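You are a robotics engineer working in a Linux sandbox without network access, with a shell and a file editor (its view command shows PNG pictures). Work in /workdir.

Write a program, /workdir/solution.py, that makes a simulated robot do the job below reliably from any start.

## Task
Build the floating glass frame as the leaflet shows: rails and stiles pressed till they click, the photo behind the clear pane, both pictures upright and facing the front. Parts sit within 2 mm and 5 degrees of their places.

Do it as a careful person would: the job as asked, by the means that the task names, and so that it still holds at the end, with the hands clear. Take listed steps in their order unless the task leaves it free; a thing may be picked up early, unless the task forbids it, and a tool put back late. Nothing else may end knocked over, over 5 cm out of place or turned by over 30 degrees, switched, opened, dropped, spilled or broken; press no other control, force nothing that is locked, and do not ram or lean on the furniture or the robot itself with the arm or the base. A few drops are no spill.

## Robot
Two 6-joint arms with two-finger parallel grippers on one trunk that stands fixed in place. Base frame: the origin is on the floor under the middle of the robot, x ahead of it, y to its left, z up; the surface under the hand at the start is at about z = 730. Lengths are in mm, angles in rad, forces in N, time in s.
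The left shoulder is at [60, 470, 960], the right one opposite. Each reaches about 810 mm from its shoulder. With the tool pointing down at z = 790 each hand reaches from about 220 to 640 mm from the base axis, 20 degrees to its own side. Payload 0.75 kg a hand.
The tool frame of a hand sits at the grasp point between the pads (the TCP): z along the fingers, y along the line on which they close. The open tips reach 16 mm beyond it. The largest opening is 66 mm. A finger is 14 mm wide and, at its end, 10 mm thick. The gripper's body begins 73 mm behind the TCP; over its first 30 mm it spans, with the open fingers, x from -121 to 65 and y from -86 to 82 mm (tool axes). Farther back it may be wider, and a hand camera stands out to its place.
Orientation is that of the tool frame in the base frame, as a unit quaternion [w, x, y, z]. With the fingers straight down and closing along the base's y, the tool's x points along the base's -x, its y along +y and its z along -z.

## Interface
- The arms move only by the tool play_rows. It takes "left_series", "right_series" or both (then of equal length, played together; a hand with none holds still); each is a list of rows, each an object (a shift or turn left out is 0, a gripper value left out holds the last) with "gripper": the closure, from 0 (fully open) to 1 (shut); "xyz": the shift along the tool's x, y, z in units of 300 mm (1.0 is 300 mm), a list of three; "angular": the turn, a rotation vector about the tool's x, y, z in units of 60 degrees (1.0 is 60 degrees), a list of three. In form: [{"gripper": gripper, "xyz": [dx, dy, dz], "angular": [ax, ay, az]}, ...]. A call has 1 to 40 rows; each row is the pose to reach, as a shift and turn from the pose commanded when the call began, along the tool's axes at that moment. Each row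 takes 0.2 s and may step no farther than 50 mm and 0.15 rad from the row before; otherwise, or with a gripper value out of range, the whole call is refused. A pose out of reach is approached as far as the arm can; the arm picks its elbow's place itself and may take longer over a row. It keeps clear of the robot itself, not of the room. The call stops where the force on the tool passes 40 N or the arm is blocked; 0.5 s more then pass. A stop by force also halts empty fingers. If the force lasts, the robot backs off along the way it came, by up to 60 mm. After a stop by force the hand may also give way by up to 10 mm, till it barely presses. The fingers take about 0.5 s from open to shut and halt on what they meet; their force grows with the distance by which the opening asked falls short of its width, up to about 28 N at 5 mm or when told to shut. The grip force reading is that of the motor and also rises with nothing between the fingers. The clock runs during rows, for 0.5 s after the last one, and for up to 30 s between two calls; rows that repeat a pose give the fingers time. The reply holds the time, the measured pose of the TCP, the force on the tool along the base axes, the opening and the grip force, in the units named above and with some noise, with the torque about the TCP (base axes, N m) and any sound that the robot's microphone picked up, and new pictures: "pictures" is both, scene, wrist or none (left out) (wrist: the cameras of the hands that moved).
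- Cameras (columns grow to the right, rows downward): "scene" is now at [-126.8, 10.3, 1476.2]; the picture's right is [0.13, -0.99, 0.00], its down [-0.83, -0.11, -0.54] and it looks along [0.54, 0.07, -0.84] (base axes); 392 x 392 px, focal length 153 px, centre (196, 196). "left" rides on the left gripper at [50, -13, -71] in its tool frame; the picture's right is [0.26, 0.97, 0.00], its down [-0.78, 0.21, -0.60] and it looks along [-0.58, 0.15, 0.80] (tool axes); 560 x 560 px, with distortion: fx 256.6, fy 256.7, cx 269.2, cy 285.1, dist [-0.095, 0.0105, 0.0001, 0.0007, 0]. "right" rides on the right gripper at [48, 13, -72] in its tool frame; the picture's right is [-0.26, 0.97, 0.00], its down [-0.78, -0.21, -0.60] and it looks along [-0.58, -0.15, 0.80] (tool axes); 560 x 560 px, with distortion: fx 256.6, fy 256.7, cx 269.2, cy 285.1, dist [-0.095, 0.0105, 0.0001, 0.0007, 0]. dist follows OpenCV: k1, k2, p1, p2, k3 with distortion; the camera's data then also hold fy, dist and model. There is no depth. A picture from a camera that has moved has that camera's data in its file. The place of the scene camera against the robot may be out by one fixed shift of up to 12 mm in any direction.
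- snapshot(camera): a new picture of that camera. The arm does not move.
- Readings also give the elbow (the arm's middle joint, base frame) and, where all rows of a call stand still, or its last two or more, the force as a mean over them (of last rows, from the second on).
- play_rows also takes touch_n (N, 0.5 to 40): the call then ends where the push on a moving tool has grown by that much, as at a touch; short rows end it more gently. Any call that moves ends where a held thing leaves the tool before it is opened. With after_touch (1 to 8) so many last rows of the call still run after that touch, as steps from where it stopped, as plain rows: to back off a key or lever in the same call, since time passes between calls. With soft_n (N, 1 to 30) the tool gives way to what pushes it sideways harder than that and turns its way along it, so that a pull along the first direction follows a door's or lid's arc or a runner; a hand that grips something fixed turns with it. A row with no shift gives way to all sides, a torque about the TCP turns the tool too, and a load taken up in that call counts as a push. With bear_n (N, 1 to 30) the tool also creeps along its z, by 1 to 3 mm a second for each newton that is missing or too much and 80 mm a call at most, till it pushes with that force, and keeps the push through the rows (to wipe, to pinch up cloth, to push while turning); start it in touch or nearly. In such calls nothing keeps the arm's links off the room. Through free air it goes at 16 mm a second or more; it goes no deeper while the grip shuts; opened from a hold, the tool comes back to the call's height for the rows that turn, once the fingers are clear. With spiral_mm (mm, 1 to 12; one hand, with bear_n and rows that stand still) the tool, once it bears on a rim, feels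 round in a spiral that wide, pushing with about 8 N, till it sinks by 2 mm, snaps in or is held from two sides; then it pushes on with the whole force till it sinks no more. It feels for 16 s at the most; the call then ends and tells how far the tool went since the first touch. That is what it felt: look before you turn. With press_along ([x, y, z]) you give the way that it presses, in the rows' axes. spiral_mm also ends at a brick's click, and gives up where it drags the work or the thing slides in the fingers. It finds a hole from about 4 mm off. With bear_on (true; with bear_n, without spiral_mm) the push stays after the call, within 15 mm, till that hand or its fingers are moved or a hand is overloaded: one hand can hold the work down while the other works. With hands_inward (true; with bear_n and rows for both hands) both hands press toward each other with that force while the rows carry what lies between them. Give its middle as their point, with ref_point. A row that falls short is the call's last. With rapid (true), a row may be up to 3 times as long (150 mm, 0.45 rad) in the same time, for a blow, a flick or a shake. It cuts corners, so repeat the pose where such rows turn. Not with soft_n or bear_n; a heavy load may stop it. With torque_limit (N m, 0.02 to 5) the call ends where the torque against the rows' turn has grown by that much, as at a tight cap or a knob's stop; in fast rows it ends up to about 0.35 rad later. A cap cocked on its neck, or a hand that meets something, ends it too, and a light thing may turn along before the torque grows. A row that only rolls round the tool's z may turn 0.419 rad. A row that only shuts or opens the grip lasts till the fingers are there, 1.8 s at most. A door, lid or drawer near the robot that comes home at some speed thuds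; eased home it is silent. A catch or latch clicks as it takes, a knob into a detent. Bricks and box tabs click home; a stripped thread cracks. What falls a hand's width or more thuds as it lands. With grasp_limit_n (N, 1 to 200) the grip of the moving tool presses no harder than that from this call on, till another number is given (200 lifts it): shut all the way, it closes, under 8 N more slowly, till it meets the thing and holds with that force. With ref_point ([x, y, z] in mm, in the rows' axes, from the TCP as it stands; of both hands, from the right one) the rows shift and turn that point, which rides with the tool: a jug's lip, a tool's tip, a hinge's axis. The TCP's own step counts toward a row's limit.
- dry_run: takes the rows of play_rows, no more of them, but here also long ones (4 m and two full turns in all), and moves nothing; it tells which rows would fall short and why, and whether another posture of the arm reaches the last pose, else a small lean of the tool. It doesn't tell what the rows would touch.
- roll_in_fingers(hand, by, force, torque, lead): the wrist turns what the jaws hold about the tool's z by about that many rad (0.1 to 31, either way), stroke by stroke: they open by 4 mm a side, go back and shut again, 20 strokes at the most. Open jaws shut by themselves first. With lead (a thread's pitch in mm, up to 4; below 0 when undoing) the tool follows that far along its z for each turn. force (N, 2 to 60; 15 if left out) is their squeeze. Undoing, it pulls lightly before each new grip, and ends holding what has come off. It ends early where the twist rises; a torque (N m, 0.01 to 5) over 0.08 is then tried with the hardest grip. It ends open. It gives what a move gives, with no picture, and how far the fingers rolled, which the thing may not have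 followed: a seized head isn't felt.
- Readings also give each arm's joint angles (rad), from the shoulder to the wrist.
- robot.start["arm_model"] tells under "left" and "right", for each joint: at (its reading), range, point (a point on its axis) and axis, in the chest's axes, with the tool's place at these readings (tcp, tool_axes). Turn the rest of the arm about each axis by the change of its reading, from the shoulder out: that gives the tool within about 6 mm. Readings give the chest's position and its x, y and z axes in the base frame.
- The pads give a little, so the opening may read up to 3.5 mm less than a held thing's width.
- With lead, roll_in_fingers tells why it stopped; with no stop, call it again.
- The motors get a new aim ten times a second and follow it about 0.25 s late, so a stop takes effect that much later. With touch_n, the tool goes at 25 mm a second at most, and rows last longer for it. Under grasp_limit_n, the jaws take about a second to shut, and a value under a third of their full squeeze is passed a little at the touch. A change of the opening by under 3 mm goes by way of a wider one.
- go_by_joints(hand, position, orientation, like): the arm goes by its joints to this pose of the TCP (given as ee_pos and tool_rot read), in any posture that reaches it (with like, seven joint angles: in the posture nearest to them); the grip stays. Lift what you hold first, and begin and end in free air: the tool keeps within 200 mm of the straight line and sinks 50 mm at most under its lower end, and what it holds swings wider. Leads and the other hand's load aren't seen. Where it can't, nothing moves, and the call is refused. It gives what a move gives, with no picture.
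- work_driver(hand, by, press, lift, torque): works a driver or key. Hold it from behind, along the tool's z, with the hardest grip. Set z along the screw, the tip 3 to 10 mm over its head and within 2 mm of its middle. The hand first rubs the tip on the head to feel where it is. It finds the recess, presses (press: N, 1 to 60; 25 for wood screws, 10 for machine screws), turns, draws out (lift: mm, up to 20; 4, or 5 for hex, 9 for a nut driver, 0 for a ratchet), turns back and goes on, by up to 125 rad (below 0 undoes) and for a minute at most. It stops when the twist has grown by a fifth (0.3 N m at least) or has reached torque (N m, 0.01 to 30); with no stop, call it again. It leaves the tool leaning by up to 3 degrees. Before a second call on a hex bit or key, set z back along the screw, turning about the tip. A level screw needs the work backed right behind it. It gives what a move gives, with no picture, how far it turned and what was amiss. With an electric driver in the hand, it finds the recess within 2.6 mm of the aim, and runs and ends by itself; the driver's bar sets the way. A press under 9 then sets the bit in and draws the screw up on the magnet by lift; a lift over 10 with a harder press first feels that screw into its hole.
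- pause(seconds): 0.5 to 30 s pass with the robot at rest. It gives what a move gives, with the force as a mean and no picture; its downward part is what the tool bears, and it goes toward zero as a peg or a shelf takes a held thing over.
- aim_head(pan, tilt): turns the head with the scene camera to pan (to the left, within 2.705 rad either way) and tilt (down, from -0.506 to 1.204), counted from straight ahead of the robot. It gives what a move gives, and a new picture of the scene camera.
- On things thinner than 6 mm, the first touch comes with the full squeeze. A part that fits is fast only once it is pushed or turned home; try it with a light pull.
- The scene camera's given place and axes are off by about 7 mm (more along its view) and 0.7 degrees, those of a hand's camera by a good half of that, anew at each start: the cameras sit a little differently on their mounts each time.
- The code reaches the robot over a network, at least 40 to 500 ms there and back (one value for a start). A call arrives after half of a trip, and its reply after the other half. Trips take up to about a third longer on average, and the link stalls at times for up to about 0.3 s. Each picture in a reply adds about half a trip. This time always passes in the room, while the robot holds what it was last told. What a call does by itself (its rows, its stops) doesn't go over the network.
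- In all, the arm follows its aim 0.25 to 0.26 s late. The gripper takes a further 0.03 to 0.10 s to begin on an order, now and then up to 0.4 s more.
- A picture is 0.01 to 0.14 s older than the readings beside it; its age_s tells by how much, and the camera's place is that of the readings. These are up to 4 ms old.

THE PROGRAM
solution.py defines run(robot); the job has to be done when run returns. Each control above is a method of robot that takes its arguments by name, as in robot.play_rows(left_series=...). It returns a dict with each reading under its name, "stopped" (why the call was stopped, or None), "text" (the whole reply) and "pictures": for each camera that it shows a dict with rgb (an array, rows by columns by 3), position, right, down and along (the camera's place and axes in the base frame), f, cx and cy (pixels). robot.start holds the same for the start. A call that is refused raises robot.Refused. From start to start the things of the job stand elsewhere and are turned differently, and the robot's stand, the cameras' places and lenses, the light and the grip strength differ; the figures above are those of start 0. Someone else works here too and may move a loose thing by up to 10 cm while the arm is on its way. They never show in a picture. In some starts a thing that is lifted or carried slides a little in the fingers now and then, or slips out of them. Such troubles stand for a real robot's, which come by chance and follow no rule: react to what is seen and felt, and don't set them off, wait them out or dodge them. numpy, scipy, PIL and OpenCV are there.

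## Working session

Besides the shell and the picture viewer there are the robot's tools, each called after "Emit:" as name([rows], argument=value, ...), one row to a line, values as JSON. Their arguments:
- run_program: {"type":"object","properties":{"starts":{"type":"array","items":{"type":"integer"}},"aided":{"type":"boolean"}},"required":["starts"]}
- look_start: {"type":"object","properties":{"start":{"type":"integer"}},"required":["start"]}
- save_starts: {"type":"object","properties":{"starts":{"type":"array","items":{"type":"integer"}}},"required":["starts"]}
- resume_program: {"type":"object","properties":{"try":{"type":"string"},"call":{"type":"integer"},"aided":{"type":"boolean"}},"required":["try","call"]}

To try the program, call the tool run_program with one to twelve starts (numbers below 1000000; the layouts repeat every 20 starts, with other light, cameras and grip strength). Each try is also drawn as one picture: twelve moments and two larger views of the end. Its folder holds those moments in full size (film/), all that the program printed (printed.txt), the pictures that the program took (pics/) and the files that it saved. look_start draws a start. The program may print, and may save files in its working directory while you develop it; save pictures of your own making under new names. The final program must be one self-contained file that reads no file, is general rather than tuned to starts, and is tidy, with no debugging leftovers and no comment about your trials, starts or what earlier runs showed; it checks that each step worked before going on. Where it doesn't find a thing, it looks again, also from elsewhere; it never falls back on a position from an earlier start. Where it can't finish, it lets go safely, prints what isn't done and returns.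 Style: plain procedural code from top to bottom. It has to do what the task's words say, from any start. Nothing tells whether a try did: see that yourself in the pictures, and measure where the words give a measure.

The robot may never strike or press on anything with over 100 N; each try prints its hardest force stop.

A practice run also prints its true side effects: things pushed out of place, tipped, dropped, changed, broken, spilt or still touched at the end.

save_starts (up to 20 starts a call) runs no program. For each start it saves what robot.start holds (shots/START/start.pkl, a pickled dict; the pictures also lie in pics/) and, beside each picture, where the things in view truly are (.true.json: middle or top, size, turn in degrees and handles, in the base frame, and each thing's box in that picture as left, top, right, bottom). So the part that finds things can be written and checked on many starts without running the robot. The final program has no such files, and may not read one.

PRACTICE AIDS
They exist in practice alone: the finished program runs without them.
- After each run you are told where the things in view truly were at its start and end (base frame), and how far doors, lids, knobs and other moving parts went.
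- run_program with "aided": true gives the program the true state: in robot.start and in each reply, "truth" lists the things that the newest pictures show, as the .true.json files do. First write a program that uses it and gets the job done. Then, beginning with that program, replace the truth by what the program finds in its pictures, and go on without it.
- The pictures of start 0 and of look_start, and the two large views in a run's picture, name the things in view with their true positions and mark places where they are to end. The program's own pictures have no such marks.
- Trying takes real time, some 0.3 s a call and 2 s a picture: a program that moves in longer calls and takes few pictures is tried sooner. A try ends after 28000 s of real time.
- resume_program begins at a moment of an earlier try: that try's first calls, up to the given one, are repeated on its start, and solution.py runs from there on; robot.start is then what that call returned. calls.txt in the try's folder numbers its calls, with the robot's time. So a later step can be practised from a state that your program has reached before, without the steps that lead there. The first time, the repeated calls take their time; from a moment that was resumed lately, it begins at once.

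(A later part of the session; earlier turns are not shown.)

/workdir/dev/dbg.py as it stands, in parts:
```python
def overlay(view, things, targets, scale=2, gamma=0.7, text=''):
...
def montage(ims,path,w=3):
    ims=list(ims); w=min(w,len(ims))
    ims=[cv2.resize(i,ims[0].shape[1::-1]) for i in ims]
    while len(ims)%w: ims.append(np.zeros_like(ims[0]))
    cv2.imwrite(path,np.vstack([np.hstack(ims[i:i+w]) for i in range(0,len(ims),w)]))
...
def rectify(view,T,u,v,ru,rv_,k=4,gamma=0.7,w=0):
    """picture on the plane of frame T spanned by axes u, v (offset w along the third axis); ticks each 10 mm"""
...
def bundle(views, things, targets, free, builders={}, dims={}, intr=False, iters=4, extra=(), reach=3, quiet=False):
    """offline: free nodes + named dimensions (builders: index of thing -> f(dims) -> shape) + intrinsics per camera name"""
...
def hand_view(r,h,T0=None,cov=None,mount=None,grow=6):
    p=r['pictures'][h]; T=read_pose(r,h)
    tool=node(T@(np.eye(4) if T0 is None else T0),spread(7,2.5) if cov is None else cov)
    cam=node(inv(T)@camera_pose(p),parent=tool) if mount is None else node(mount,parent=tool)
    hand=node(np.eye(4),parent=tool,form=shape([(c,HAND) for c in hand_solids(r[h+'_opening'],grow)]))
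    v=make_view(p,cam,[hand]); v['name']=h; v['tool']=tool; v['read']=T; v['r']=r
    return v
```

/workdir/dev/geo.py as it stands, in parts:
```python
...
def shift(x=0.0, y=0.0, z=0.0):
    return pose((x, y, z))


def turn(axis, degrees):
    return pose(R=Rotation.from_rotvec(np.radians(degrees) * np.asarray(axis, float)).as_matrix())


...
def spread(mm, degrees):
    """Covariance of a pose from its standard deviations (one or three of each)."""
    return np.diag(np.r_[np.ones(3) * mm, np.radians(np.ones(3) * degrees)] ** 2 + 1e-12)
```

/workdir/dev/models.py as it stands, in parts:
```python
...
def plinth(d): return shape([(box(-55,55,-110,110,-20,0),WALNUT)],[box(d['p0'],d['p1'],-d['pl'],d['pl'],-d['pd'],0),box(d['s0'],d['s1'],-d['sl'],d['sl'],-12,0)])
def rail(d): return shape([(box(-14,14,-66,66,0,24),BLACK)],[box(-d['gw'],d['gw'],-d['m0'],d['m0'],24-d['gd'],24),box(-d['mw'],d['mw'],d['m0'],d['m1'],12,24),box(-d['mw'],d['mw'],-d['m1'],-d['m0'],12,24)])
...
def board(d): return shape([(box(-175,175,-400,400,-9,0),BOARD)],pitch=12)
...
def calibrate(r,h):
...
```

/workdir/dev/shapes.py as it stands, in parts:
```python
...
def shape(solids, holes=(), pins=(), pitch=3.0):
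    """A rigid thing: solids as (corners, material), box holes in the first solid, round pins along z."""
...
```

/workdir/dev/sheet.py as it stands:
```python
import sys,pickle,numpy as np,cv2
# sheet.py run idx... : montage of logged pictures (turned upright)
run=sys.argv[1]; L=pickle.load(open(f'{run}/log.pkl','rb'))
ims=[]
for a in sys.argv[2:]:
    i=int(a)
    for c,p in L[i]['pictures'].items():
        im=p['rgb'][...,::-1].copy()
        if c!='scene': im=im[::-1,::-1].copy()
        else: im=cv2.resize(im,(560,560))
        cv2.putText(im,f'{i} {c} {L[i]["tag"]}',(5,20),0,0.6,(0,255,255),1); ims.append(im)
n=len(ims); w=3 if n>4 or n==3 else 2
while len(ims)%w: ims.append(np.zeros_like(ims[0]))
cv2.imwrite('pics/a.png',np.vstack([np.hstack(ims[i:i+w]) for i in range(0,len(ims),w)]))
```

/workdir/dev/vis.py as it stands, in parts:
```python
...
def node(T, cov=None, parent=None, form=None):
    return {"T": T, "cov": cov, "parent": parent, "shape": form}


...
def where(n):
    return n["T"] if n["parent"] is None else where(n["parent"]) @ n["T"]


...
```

View /workdir/start0/pics/000_scene.png

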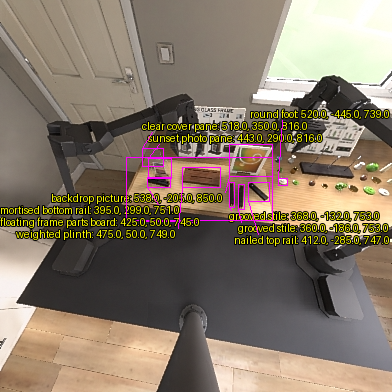

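```bash
cd /workdir && ls shots/0 shots/0/pics runs/004_start0 runs/004_start0/pics | head -80; cat shots/0/pics/000_scene.true.json | head -c 5000; python -c "
import pickle
L=pickle.load(open('runs/004_start0/log.pkl','rb'))
for i,r in enumerate(L): print(i,r['tag'],list(r['pictures']))
"
```

```text
runs/004_start0:
calls.txt
film
film.png
log.pkl
pics
printed.txt
solution.py

runs/004_start0/pics:
000_left.json
000_left.png
000_right.json
000_right.png
000_scene.json
000_scene.png
002_left.json
002_left.png
003_left.json
003_left.png
005_left.json
005_left.png
006_left.json
006_left.png
007_left.json
007_left.png
009_left.json
009_left.png
010_left.json
010_left.png
011_left.json
011_left.png
013_left.json
013_left.png
014_left.json
014_left.png
015_left.json
015_left.png
017_left.json
017_left.png
018_left.json
018_left.png
019_left.json
019_left.png
021_left.json
021_left.png
022_left.json
022_left.png
023_left.json
023_left.png
025_left.json
025_left.png
026_right.json
026_right.png
027_right.json
027_right.png
029_right.json
029_right.png
030_right.json
030_right.png
032_right.json
032_right.png
033_right.json
033_right.png
034_right.json
034_right.png
036_right.json
036_right.png
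037_right.json
037_right.png
038_right.json
038_right.png
043_right.json
043_right.png
045_right.json
045_right.png
046_left.json
046_left.png

shots/0:
{"time_s": 0.0, "things": [{"name": "sunset photo pane", "centre": [443.0, 290.0, 816.0], "size": [105.0, 3.0, 146.0], "yaw": -90.0, "tilt": 1, "foot_top_z": [743.0, 889.0], "box": [148, 158, 171, 178]}, {"name": "clear cover pane", "centre": [518.0, 350.0, 816.0], "size": [105.0, 3.0, 146.0], "yaw": -90.0, "tilt": 1, "foot_top_z": [743.0, 889.0], "box": [142, 148, 163, 166]}, {"name": "backdrop picture", "centre": [538.0, -205.0, 850.0], "size": [180.0, 5.0, 215.0], "yaw": -90.0, "tilt": 1, "foot_top_z": [743.0, 958.0], "box": [229, 144, 272, 176]}, {"name": "mortised bottom rail", "centre": [395.0, 299.0, 751.0], "size": [132.0, 28.0, 24.0], "yaw": -98.0, "tilt": 0, "foot_top_z": [739.0, 763.0], "box": [147, 177, 170, 187]}, {"name": "grooved stile", "centre": [368.0, -132.0, 753.0], "size": [18.0, 28.0, 159.0], "yaw": -88.0, "tilt": 90, "foot_top_z": [739.0, 767.0], "box": [229, 182, 234, 207]}, {"name": "grooved stile", "centre": [360.0, -186.0, 753.0], "size": [18.0, 28.0, 159.0], "yaw": -93.0, "tilt": 90, "foot_top_z": [739.0, 767.0], "box": [238, 184, 244, 209]}, {"name": "nailed top rail", "centre": [412.0, -285.0, 747.0], "size": [132.0, 28.0, 17.0], "yaw": -137.0, "tilt": 0, "foot_top_z": [739.0, 756.0], "box": [248, 182, 269, 201]}, {"name": "floating frame parts board", "centre": [425.0, 50.0, 745.0], "size": [800.0, 350.0, 31.0], "yaw": -90.0, "tilt": 0, "foot_top_z": [730.0, 761.0], "box": [126, 157, 272, 220]}, {"name": "weighted plinth", "centre": [475.0, 50.0, 749.0], "size": [220.0, 110.0, 20.0], "yaw": -90.0, "tilt": 0, "foot_top_z": [739.0, 759.0], "box": [182, 167, 220, 187]}, {"name": "round foot",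 "centre": [520.0, -445.0, 739.0], "size": [50.0, 50.0, 18.0], "yaw": -90.0, "tilt": 0, "foot_top_z": [730.0, 748.0], "box": [278, 178, 287, 185]}]}0  []
1 plinth ['left']
2 plinth ['left']
3 plinth ['left']
4 plinth ['left']
5 plinth ['left']
6 leaf ['left']
7 leaf ['left']
8 leaf ['left']
9 leaf ['left']
10 leaf ['left']
11 pane ['left']
12 pane ['left']
13 pane ['left']
14 pane ['left']
15 rail ['left']
16 rail ['left']
17 pane ['left']
18 up ['left']
19 stile ['right']
20 stile ['right']
21 stile ['right']
22 stile ['right']
23 stile ['right']
24 stile ['right']
25 top ['right']
26 backdrop ['right']
27 backdrop ['right']
28 up ['right']
29 hand []
30 hand []
31 hand ['right']
32 hand []
33 hand ['right']
34 closed ['left']
```

```bash
cd /workdir && python dev/sheet.py runs/004_start0 2 7 8 12 13 14 15 16 17 && cp pics/a.png pics/b.png && python dev/sheet.py runs/004_start0 19 20 21 22 23 24 25 26 27
```

```text
(no output)
```

View /workdir/pics/b.png

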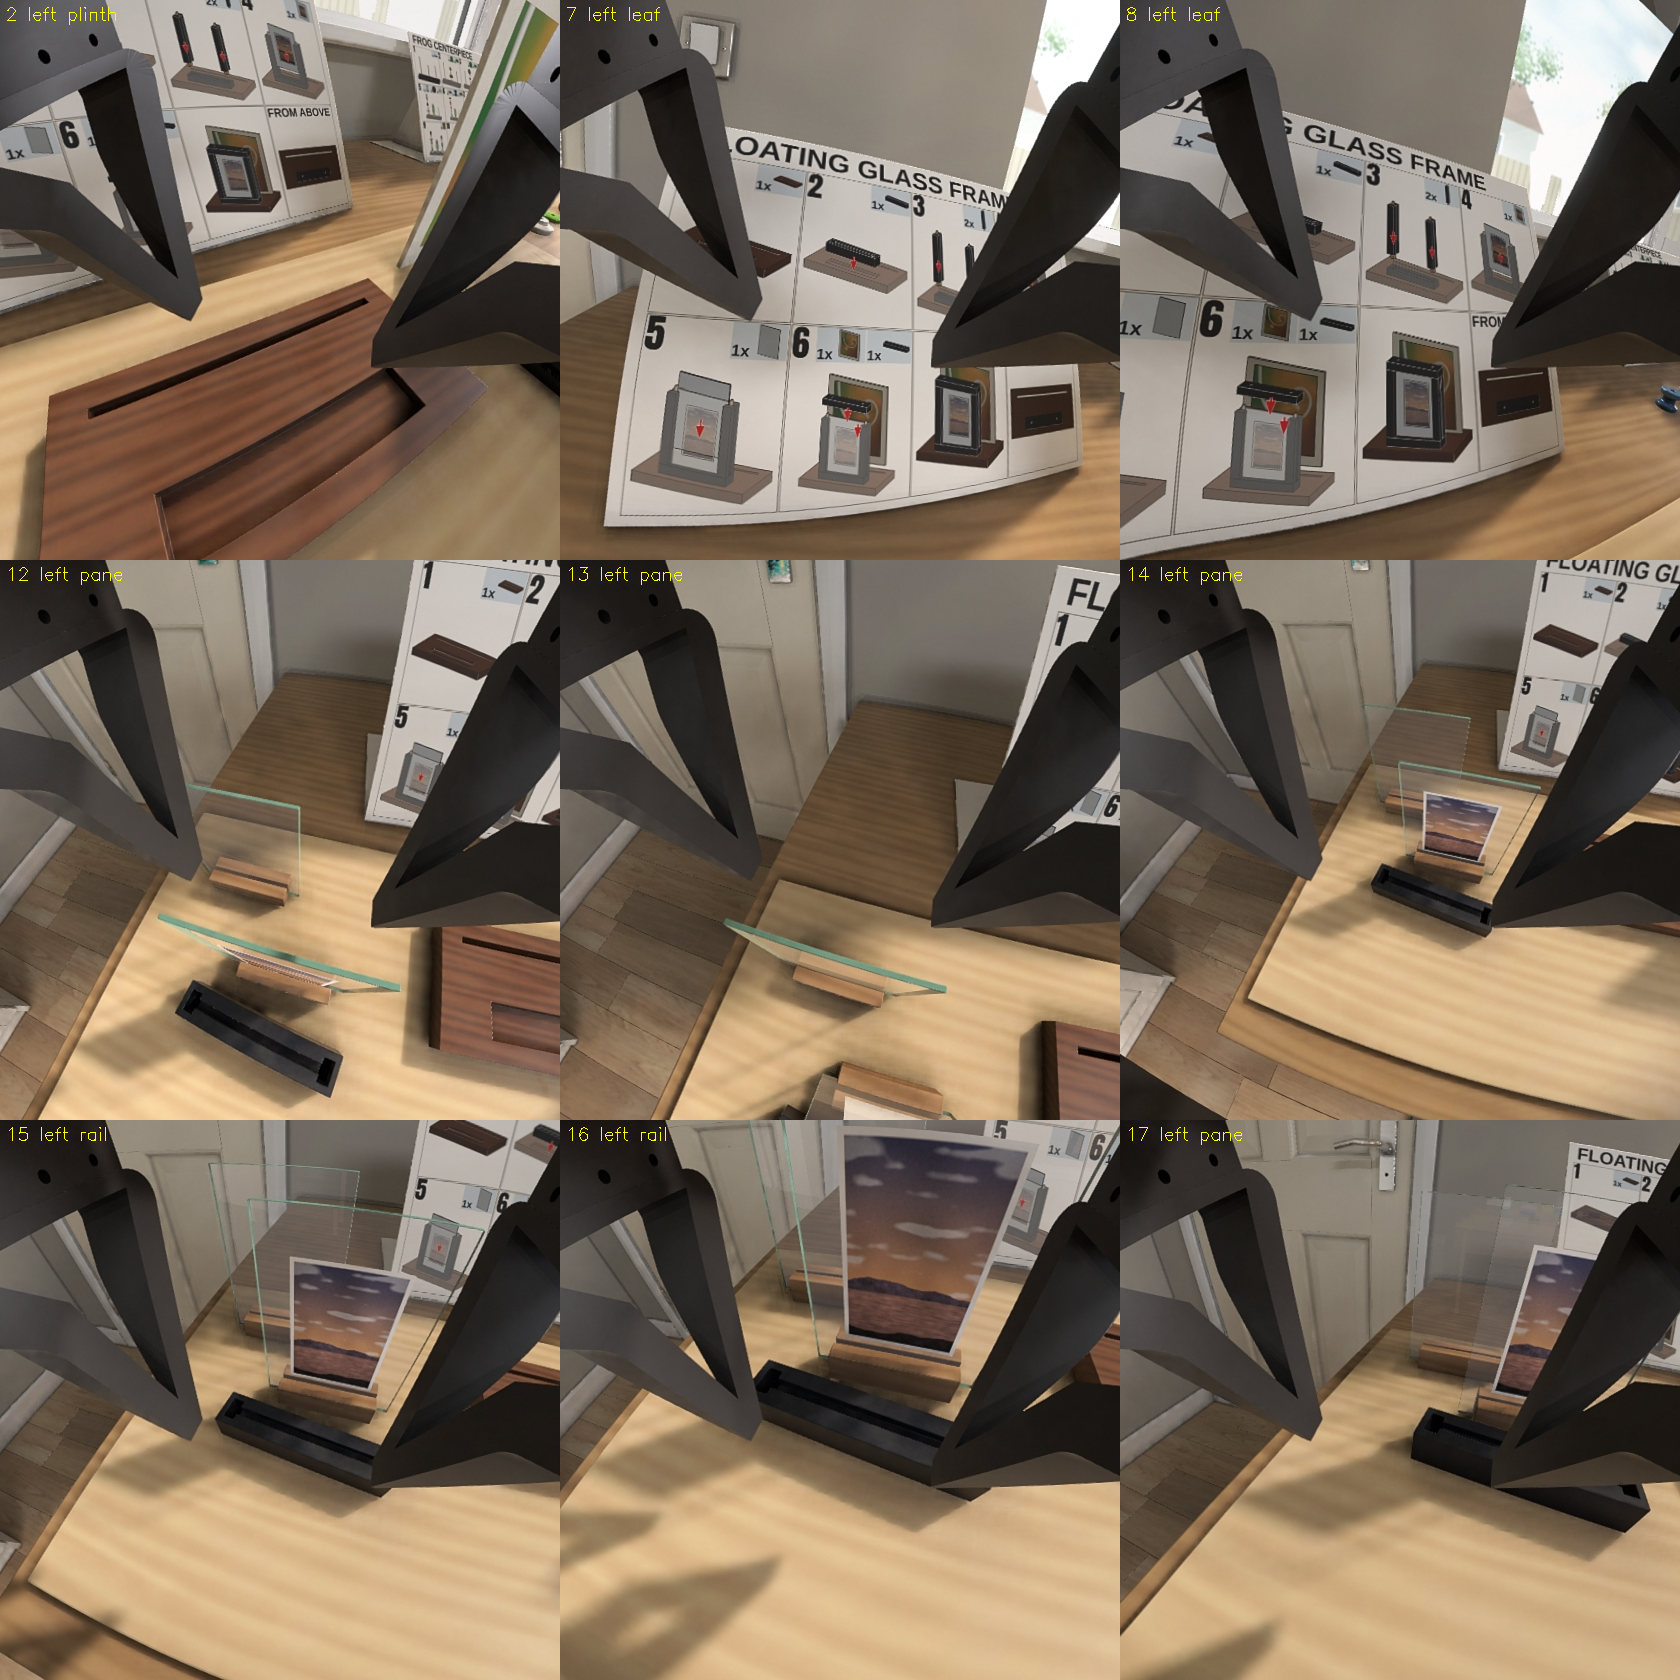

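View /workdir/pics/a.png

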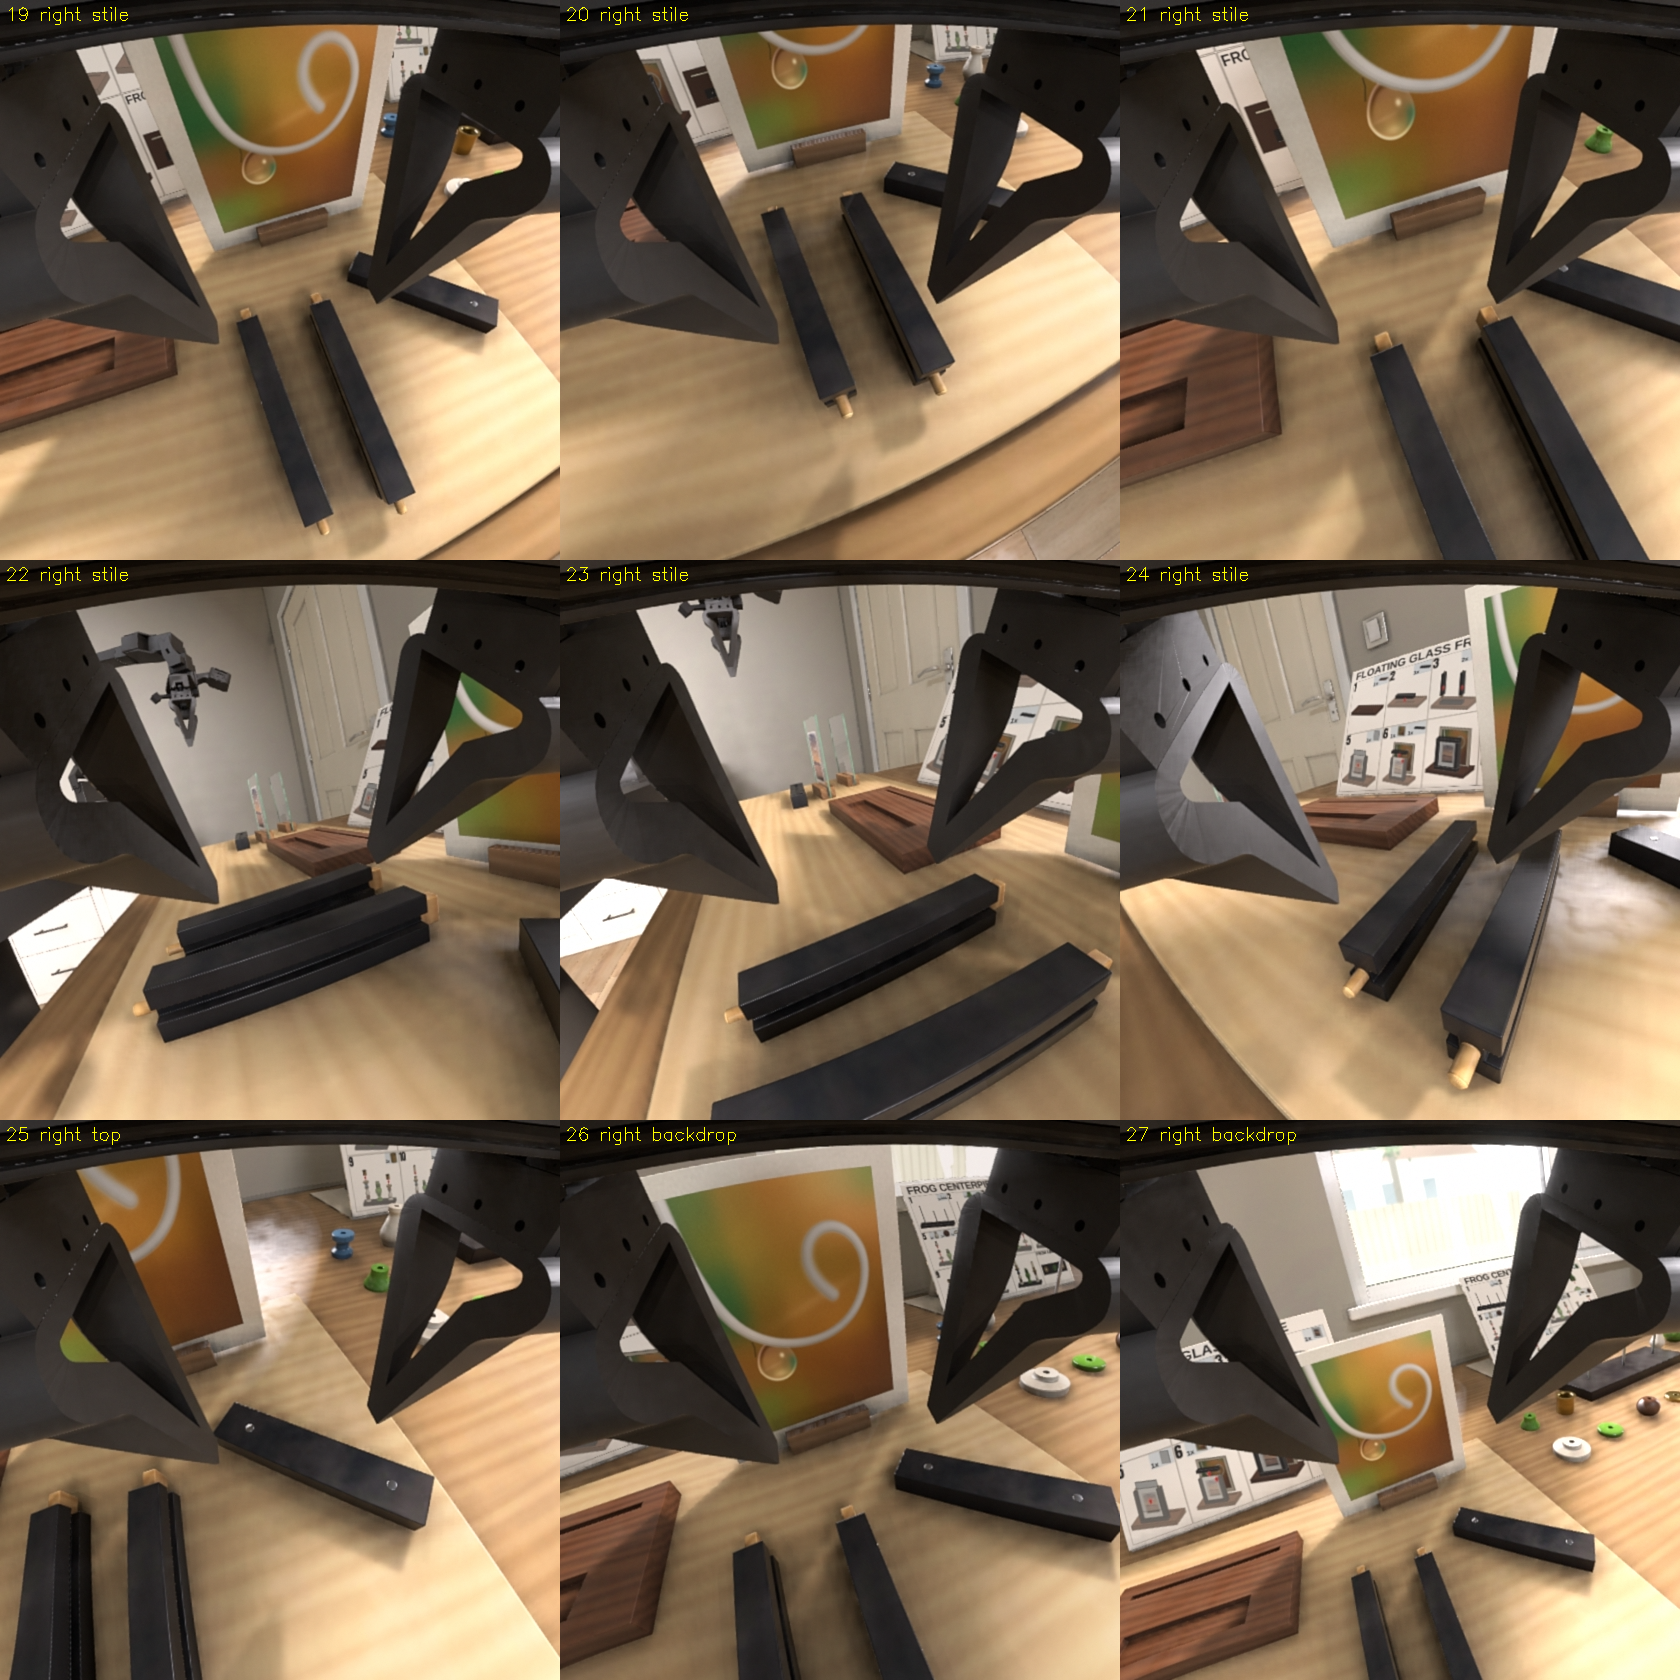

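```bash
cd /workdir && cat dev/a5.py dev/a3.py; python - <<'E'
import json
for n in range(20):
    seen={}
    for c in ('scene','left','right'):
        try: t=json.load(open(f'shots/{n}/pics/000_{c}.true.json'))
        except Exception as e: continue
        for k,x in enumerate(t['things']):
            if any(w in x['name'] for w in ('pane','backdrop','rail','stile','plinth')):
                seen[(x['name'],tuple(x['centre']))]=x
    P=[v for k,v in seen.items() if 'plinth' in k[0]]
    P=P[0]['centre'] if P else [0,0,0]
    print(n,P[:2],'; '.join('%s %d %d y%d t%d'%(k[0].split()[-2][:5],v['centre'][0]-P[0],v['centre'][1]-P[1],v['yaw'],v['tilt']) for k,v in sorted(seen.items()) if 'plinth' not in k[0]))
E
```

```text
for f in ('geo','shapes','vis','dbg','models'): exec(open(f'dev/{f}.py').read())
L=pickle.load(open('runs/004_start0/log.pkl','rb'))
st=pickle.load(open('shots/0/start.pkl','rb')); MT={h:calibrate(st,h) for h in HANDS}
flat=spread((3,3,0.01),(0.01,0.01,2))
def lying(x,y,yaw): 
    base=node(shift(x,y,753)@turn(Z,yaw+90),flat); return node(turn(Y,-90)@shift(0,0,-69),parent=base,form=stile(D))
pl=node(shift(487,48,759)@turn(Z,2),flat,form=plinth(D)); bd=node(shift(438,47,739)@turn(Z,2),flat,form=board(D))
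s1=lying(385,-137,-87); s2=lying(378,-191,-92); tp=node(shift(433,-288,739)@turn(Z,-46),flat,form=top(D))
bk=node(shift(557,-205,850)@turn(Z,2)@shift(0,0,-107.5),spread(2,1),form=backdrop(D))
TH=[pl,bd,s1,s2,tp,bk]; V=[]
for i in (28,27,26,25,24,23,22):
    r=L[i]
    v=hand_view(r,'right',None,spread(5,2),MT['right'],2); c=v['tool']['cov']; T=v['tool']['T']; best=None
    for k in range(4):
        v['tool']['T']=T; q=fit([v],TH,TH,[v['tool']],(35,14,5,3)); v['tool']['cov']=c; n=sum(a[1] for a in q)
        if best is None or n>best[0]: best=(n,v['tool']['T'],q)
    v['tool']['T']=best[1]; V.append(v); print(i,np.round(best[2],2).ravel(),tw(inv(v['read'])@v['tool']['T']))
dims={k:D[k] for k in ('sh','sg','sd','tw','tt','th','dr','dh','rh','bw','bb','bt')}
free=[v['tool'] for v in V]+[bd,s1['parent'],s2['parent'],tp,bk]
for reach in (5,3):
  bundle(V,TH,TH,free,{2:lambda d:stile({**D,**d}),3:lambda d:stile({**D,**d}),4:lambda d:top({**D,**d}),5:lambda d:backdrop({**D,**d})},dims,iters=6,reach=reach,extra=['bias'])
for n in free[len(V):]: print(tw(n['T']))
montage([overlay(v,TH,TH,1.5)[240:] for v in (V[2],V[4],V[5],V[6])],'pics/a.png',2)
montage([rectify(V[k],where(s),Z,X,(a,a+40),(-20,20),10,w=w) for k,s,a,w in ((6,s2,-20,-3.5),(5,s1,-20,-3.5),(6,s2,120,0),(5,s1,120,0))]+
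 [rectify(V[k],where(s),Z,Y,(a,a+40),(-20,20),10,w=w) for k,s,a,w in ((3,s2,-20,7.5),(3,s1,-20,7.5))]+[rectify(V[4],where(s2),Y,X,(-20,20),(-20,20),10,w=dims['sh']),rectify(V[4],where(s2),Z,Y,(120,160),(-20,20),10,w=0)],'pics/b.png',4)
for f in ('geo','shapes','vis','dbg'): exec(open(f'dev/{f}.py').read())
def finger(d,side):
    return shape([(wedge(-28,(d['xf'],d['xn'],d['yi'],d['yo']),16,(d['w0'],d['w1'],d['y0'],d['y1']))*[1,side,1],BLACK),
                  (wedge(-60,(-34,31,4,32),-24,(-23,20,2,25))*[1,side,1],HAND)],pitch=1.5)
dims=dict(xf=-18.6,xn=17.4,yi=5,yo=21,w0=-.3,w1=9.1,y0=0,y1=1)
L=pickle.load(open('runs/005_start0/log.pkl','rb'))
MOUNT={h:pose([48.4,s*12.9,-72.1],Rotation.from_matrix(np.c_[[-s*.256,.967,0],np.cross([-.577,-s*.153,.802],[-s*.256,.967,0]),[-.577,-s*.153,.802]]).as_matrix()) for h,s in (('left',-1),('right',1))}
M=pickle.load(open('dev/mounts.pkl','rb'))
F=[node(shift(0,s*33,0),form=finger(dims,s)) for s in (-1,1)]
V=[];cams=[]
for (h,s),(sc,T) in M.items():
    r=pickle.load(open(f'shots/{s}/start.pkl','rb'))
    cam=node(shift(4.4,0,0)@T,spread(4,.4)); v=make_view(r['pictures'][h],cam); v['name']=h; V.append(v); cams.append(cam); v['prior']=MOUNT[h]
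import functools
src=open('dev/dbg.py').read().replace("start=[n['T'] for n in free]; d0","start=[v['prior'] for v in views]; d0"); exec(src)
bundle(V,F,F,cams,{0:lambda d:finger(d,-1),1:lambda d:finger(d,1)},dims,iters=6)
for h in HANDS:
    A=np.array([tw(inv(MOUNT[h])@v['node']['T']) for v in V if v['name']==h]); print(h,A.mean(0),A.std(0))
for h,idx in (('left',(2,3,4,5)),('right',(21,22,23,24))):
    for i in idx:
        cam=node(shift(4.4,0,0)@M[h,0][1],spread(4,.4)); r=L[i]
        F=[node(shift(0,s*r[h+'_opening']/2,0),form=finger(dims,s)) for s in (-1,1)]
        v=make_view(r['pictures'][h],cam); q=fit([v],F,F,[cam],(14,5,3)); print(h,r[h+'_opening'],np.round(q,2).ravel(),cam['T'][:3,3],tw(inv(MOUNT[h])@cam['T']),sd(cam))
0 [475.0, 50.0] backd 63 -255 y-90 t1; cover 43 300 y-90 t1; groov -115 -236 y-93 t90; groov -107 -182 y-88 t90; botto -80 249 y-98 t0; top -63 -335 y-137 t0; photo -32 240 y-90 t1
1 [525.0, 0.0] backd 63 -255 y-90 t1; cover 43 300 y-90 t1; groov -115 -236 y-93 t90; groov -107 -182 y-88 t90; botto -91 259 y66 t0; top -110 -320 y-2 t0; photo -32 240 y-90 t1
2 [475.0, 50.0] backd 63 -255 y-90 t1; cover 43 300 y-90 t1; groov -115 -236 y-93 t90; groov -107 -182 y-88 t90; botto -73 243 y96 t0; top -110 -320 y-2 t0; photo -32 240 y-90 t1
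3 [475.0, 50.0] backd 63 -255 y-90 t1; cover 43 300 y-90 t1; groov -115 -236 y-93 t90; groov -107 -182 y-88 t90; botto -140 251 y73 t0; top -129 -309 y-177 t0; photo -32 240 y-90 t1
4 [0, 0] backd 638 -205 y-90 t1; cover 618 350 y-90 t1; groov 460 -186 y-93 t90; groov 468 -132 y-88 t90; botto 478 288 y103 t0; top 465 -270 y-2 t0; photo 543 290 y-90 t1
5 [475.0, 50.0] backd 63 -255 y-90 t1; cover 43 300 y-90 t1; groov -115 -236 y-93 t90; groov -107 -182 y-88 t90; botto -116 250 y-127 t0; top -110 -320 y-2 t0; photo -32 240 y-90 t1
6 [525.0, 100.0] backd 63 -255 y-90 t1; cover 43 300 y-90 t1; groov -115 -236 y-93 t90; groov -107 -182 y-88 t90; botto -118 242 y154 t0; top -110 -320 y-2 t0; photo -32 240 y-90 t1
7 [475.0, 50.0] backd 63 -255 y-90 t1; cover 43 300 y-90 t1; groov -115 -236 y-93 t90; groov -107 -182 y-88 t90; botto -116 253 y-51 t0; top -110 -320 y-2 t0; photo -32 240 y-90 t1
8 [475.0, 150.0] backd 63 -255 y-90 t1; cover 43 300 y-90 t1; groov -115 -236 y-93 t90; groov -107 -182 y-88 t90; botto -158 258 y146 t0; top -110 -320 y-2 t0; photo -32 240 y-90 t1
9 [525.0, 100.0] backd 63 -255 y-90 t1; cover 43 300 y-90 t1; groov -115 -236 y-93 t90; groov -107 -182 y-88 t90; botto -157 253 y150 t0; top -110 -320 y-2 t0; photo -32 240 y-90 t1
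10 [475.0, 0.0] backd 63 -255 y-90 t1; cover 43 300 y-90 t1; groov -115 -236 y-93 t90; groov -107 -182 y-88 t90; botto -129 254 y-5 t0; top -110 -320 y-2 t0; photo -32 240 y-90 t1
11 [475.0, 100.0] backd 63 -255 y-90 t1; cover 43 300 y-90 t1; groov -115 -236 y-93 t90; groov -107 -182 y-88 t90; botto -140 240 y-86 t0; top -110 -320 y-2 t0; photo -32 240 y-90 t1
12 [475.0, 100.0] backd 63 -255 y-90 t1; cover 43 300 y-90 t1; groov -115 -236 y-93 t90; groov -107 -182 y-88 t90; botto -104 233 y108 t0; top -95 -337 y-145 t0; photo -32 240 y-90 t1
13 [575.0, 50.0] backd 63 -255 y-90 t1; cover 43 300 y-90 t1; groov -115 -236 y-93 t90; groov -107 -182 y-88 t90; botto -140 240 y-86 t0; top -110 -320 y-2 t0; photo -32 240 y-90 t1
14 [475.0, -50.0] backd 63 -255 y-90 t1; cover 43 300 y-90 t1; groov -115 -236 y-93 t90; groov -107 -182 y-88 t90; botto -100 237 y-107 t0; top -52 -321 y-157 t0; photo -32 240 y-90 t1
15 [475.0, -50.0] backd 63 -255 y-90 t1; cover 43 300 y-90 t1; groov -115 -236 y-93 t90; groov -107 -182 y-88 t90; botto -121 224 y104 t0; top -110 -320 y-2 t0; photo -32 240 y-90 t1
16 [525.0, 100.0] backd 63 -255 y-90 t1; cover 43 300 y-90 t1; groov -115 -236 y-93 t90; groov -107 -182 y-88 t90; botto -140 240 y-86 t0; top -114 -336 y46 t0; photo -32 240 y-90 t1
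17 [475.0, 0.0] backd 63 -255 y-90 t1; cover 43 300 y-90 t1; groov -115 -236 y-93 t90; groov -107 -182 y-88 t90; botto -140 240 y-86 t0; top -111 -336 y179 t0; photo -32 240 y-90 t1
18 [475.0, 50.0] backd 63 -255 y-90 t1; cover 43 300 y-90 t1; groov -115 -236 y-93 t90; groov -107 -182 y-88 t90; botto -140 240 y-86 t0; top -110 -320 y-2 t0; photo -32 240 y-90 t1
19 [475.0, 50.0] backd 63 -255 y-90 t1; cover 43 300 y-90 t1; groov -115 -236 y-93 t90; groov -107 -182 y-88 t90; botto -140 240 y-86 t0; top -110 -320 y-2 t0; photo -32 240 y-90 t1
```

```bash
cd /workdir && cat > dev/a6.py <<'E'
for f in ('geo','shapes','vis','dbg','models'): exec(open(f'dev/{f}.py').read())
L=pickle.load(open('runs/004_start0/log.pkl','rb'))
st=pickle.load(open('shots/0/start.pkl','rb')); MT={h:calibrate(st,h) for h in HANDS}
flat=spread((1,1,0.01),(0.01,0.01,1))
D.update(kx=10,ky=30,kh=20,ks=2,qw=33,q0=25,q1=121,m0=53,m1=61)
def stand(d): return shape([(box(-d['kx'],d['kx'],-d['ky'],d['ky'],0,d['kh']),STAND)],[box(-d['ks'],d['ks'],-d['ky'],d['ky'],4,d['kh'])])
def photo(d): return shape([(box(-.2,.2,-d['qw'],d['qw'],d['q0'],d['q1']),WHITE)])
def rim(d): return shape([(box(-1.5,1.5,-52.5,52.5,145.9,146),GLASS),(box(-1.5,1.5,-52.5,-52.4,0,146),GLASS),(box(-1.5,1.5,52.4,52.5,0,146),GLASS)])
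pl=node(shift(475,50,759),flat,form=plinth(D)); bd=node(shift(425,50,739),flat,form=board(D))
rl=node(shift(395,299,739)@turn(Z,-8),flat,form=rail(D))
k1=node(shift(443,290,739),flat,form=stand(D)); k2=node(shift(518,350,739),flat,form=stand(D))
p1=node(shift(443,290,743),spread(1,1),form=rim(D)); p2=node(shift(518,350,743),spread(1,1),form=rim(D)); ph=node(shift(-1.6),parent=p1,form=photo(D))
TH=[pl,bd,rl,k1,k2,p1,p2,ph]; V=[]
for i in (11,12,13,14,15,16,17):
    r=L[i]
    v=hand_view(r,'left',None,spread(5,2),MT['left'],2); c=v['tool']['cov']; T=v['tool']['T']; best=None
    for k in range(4):
        v['tool']['T']=T; q=fit([v],TH,TH,[v['tool']],(35,14,5,3)); v['tool']['cov']=c; n=sum(a[1] for a in q)
        if best is None or n>best[0]: best=(n,v['tool']['T'],q)
    v['tool']['T']=best[1]; V.append(v); print(i,np.round(best[2],2).ravel(),tw(inv(v['read'])@v['tool']['T']))
dims={k:D[k] for k in ('kx','ky','kh','ks','qw','q0','q1','gw','gd','mw','m0','m1')}
free=[v['tool'] for v in V]+[rl,k1,k2,p1,p2]
B=lambda f:(lambda d:f({**D,**d}))
for reach in (7,5,3):
  bundle(V,TH,TH,free,{2:B(rail),3:B(stand),4:B(stand),7:B(photo)},dims,iters=6,reach=reach,extra=['bias'])
for n in free[len(V):]: print(tw(n['T']))
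montage([overlay(v,TH,TH,1.5) for v in (V[0],V[1],V[4],V[5])],'pics/a.png',2)
montage([rectify(V[k],where(s),Y,X,(a,a+40),(-20,20),10,w=w,gamma=.5) for k,s,a,w in ((1,rl,-70,24),(1,rl,30,24),(5,rl,30,24),(6,rl,30,24),(0,rl,30,24),(0,rl,-70,24),(1,k2,0,dims['kh']),(2,k2,0,dims['kh']))],'pics/b.png',4)
E
python dev/a6.py
```

```text
11 [  0.89 247.     1.    40.     0.92 192.     0.13   6.     0.1    8.     0.69 227.     0.67  53.     0.79  85.  ] [-3.16  4.   -1.58 -0.98  1.66 -1.22]
12 [  0.92 125.     1.    31.     0.92 196.     0.     0.     0.1   12.     0.43 149.     0.45  58.     0.53  47.  ] [-2.    2.02 -0.96 -0.93  1.86 -1.02]
13 [  0.98  57.     0.44  14.     0.64   9.     0.53  44.     0.28  20.     0.08   3.     0.5  165.     1.    27.  ] [-1.39 -0.44 -5.74 -1.64  2.06 -1.33]
14 [  0.     0.     1.    53.     0.98 185.     0.19  15.     0.15   9.     0.48 111.     0.48  86.     1.   108.  ] [-0.5   3.64 -1.67 -0.89  1.29 -1.04]
15 [  0.     0.     1.    29.     1.   170.     0.02   2.     0.29  16.     0.59 101.     0.37  67.     0.57  62.  ] [-0.17  2.23 -1.21 -1.2   1.27 -0.9 ]
16 [  0.     0.     0.62  10.     0.86 120.     0.22  18.     0.69  35.     0.51  34.     0.19  12.     0.56  61.  ] [-0.73  3.05 -0.09 -0.68  0.78 -0.91]
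17 [  0.     0.     1.    30.     1.   113.     0.     0.     0.54  53.     0.22  20.     0.13  22.     0.8   43.  ] [-1.57  4.08  0.42 -0.97  1.14 -0.61]
rms 0.344 bias -0.14+-0.04
kx=10.88(0.11) ky=30.48(0.12) kh=19.78(0.15) ks=2.57(0.11) qw=32.06(0.06) q0=25.15(0.17) q1=121.20(0.08) gw=3.56(0.05) gd=5.00(2.00) mw=8.50(0.06) m0=52.96(0.09) m1=61.50(0.09)
rms 0.342 bias -0.16+-0.04
kx=10.88(0.10) ky=30.56(0.12) kh=21.24(0.14) ks=4.53(0.12) qw=32.07(0.06) q0=24.91(0.17) q1=121.15(0.08) gw=3.57(0.05) gd=5.00(2.00) mw=8.51(0.06) m0=52.94(0.09) m1=61.50(0.09)
rms 0.309 bias -0.13+-0.04
kx=10.75(0.09) ky=31.19(0.12) kh=22.13(0.11) ks=5.62(0.09) qw=32.08(0.06) q0=24.92(0.17) q1=121.19(0.08) gw=3.56(0.05) gd=5.00(2.00) mw=8.49(0.06) m0=52.96(0.09) m1=61.50(0.09)
[394.83 299.69 739.    -0.    -0.    -7.58]
[441.89 288.24 739.     0.    -0.    -0.03]
[517.02 349.98 739.     0.     0.     0.2 ]
[444.91 290.69 743.65  -0.05  -1.29   0.02]
[520.31 350.81 743.66   0.1   -1.29   0.08]
```

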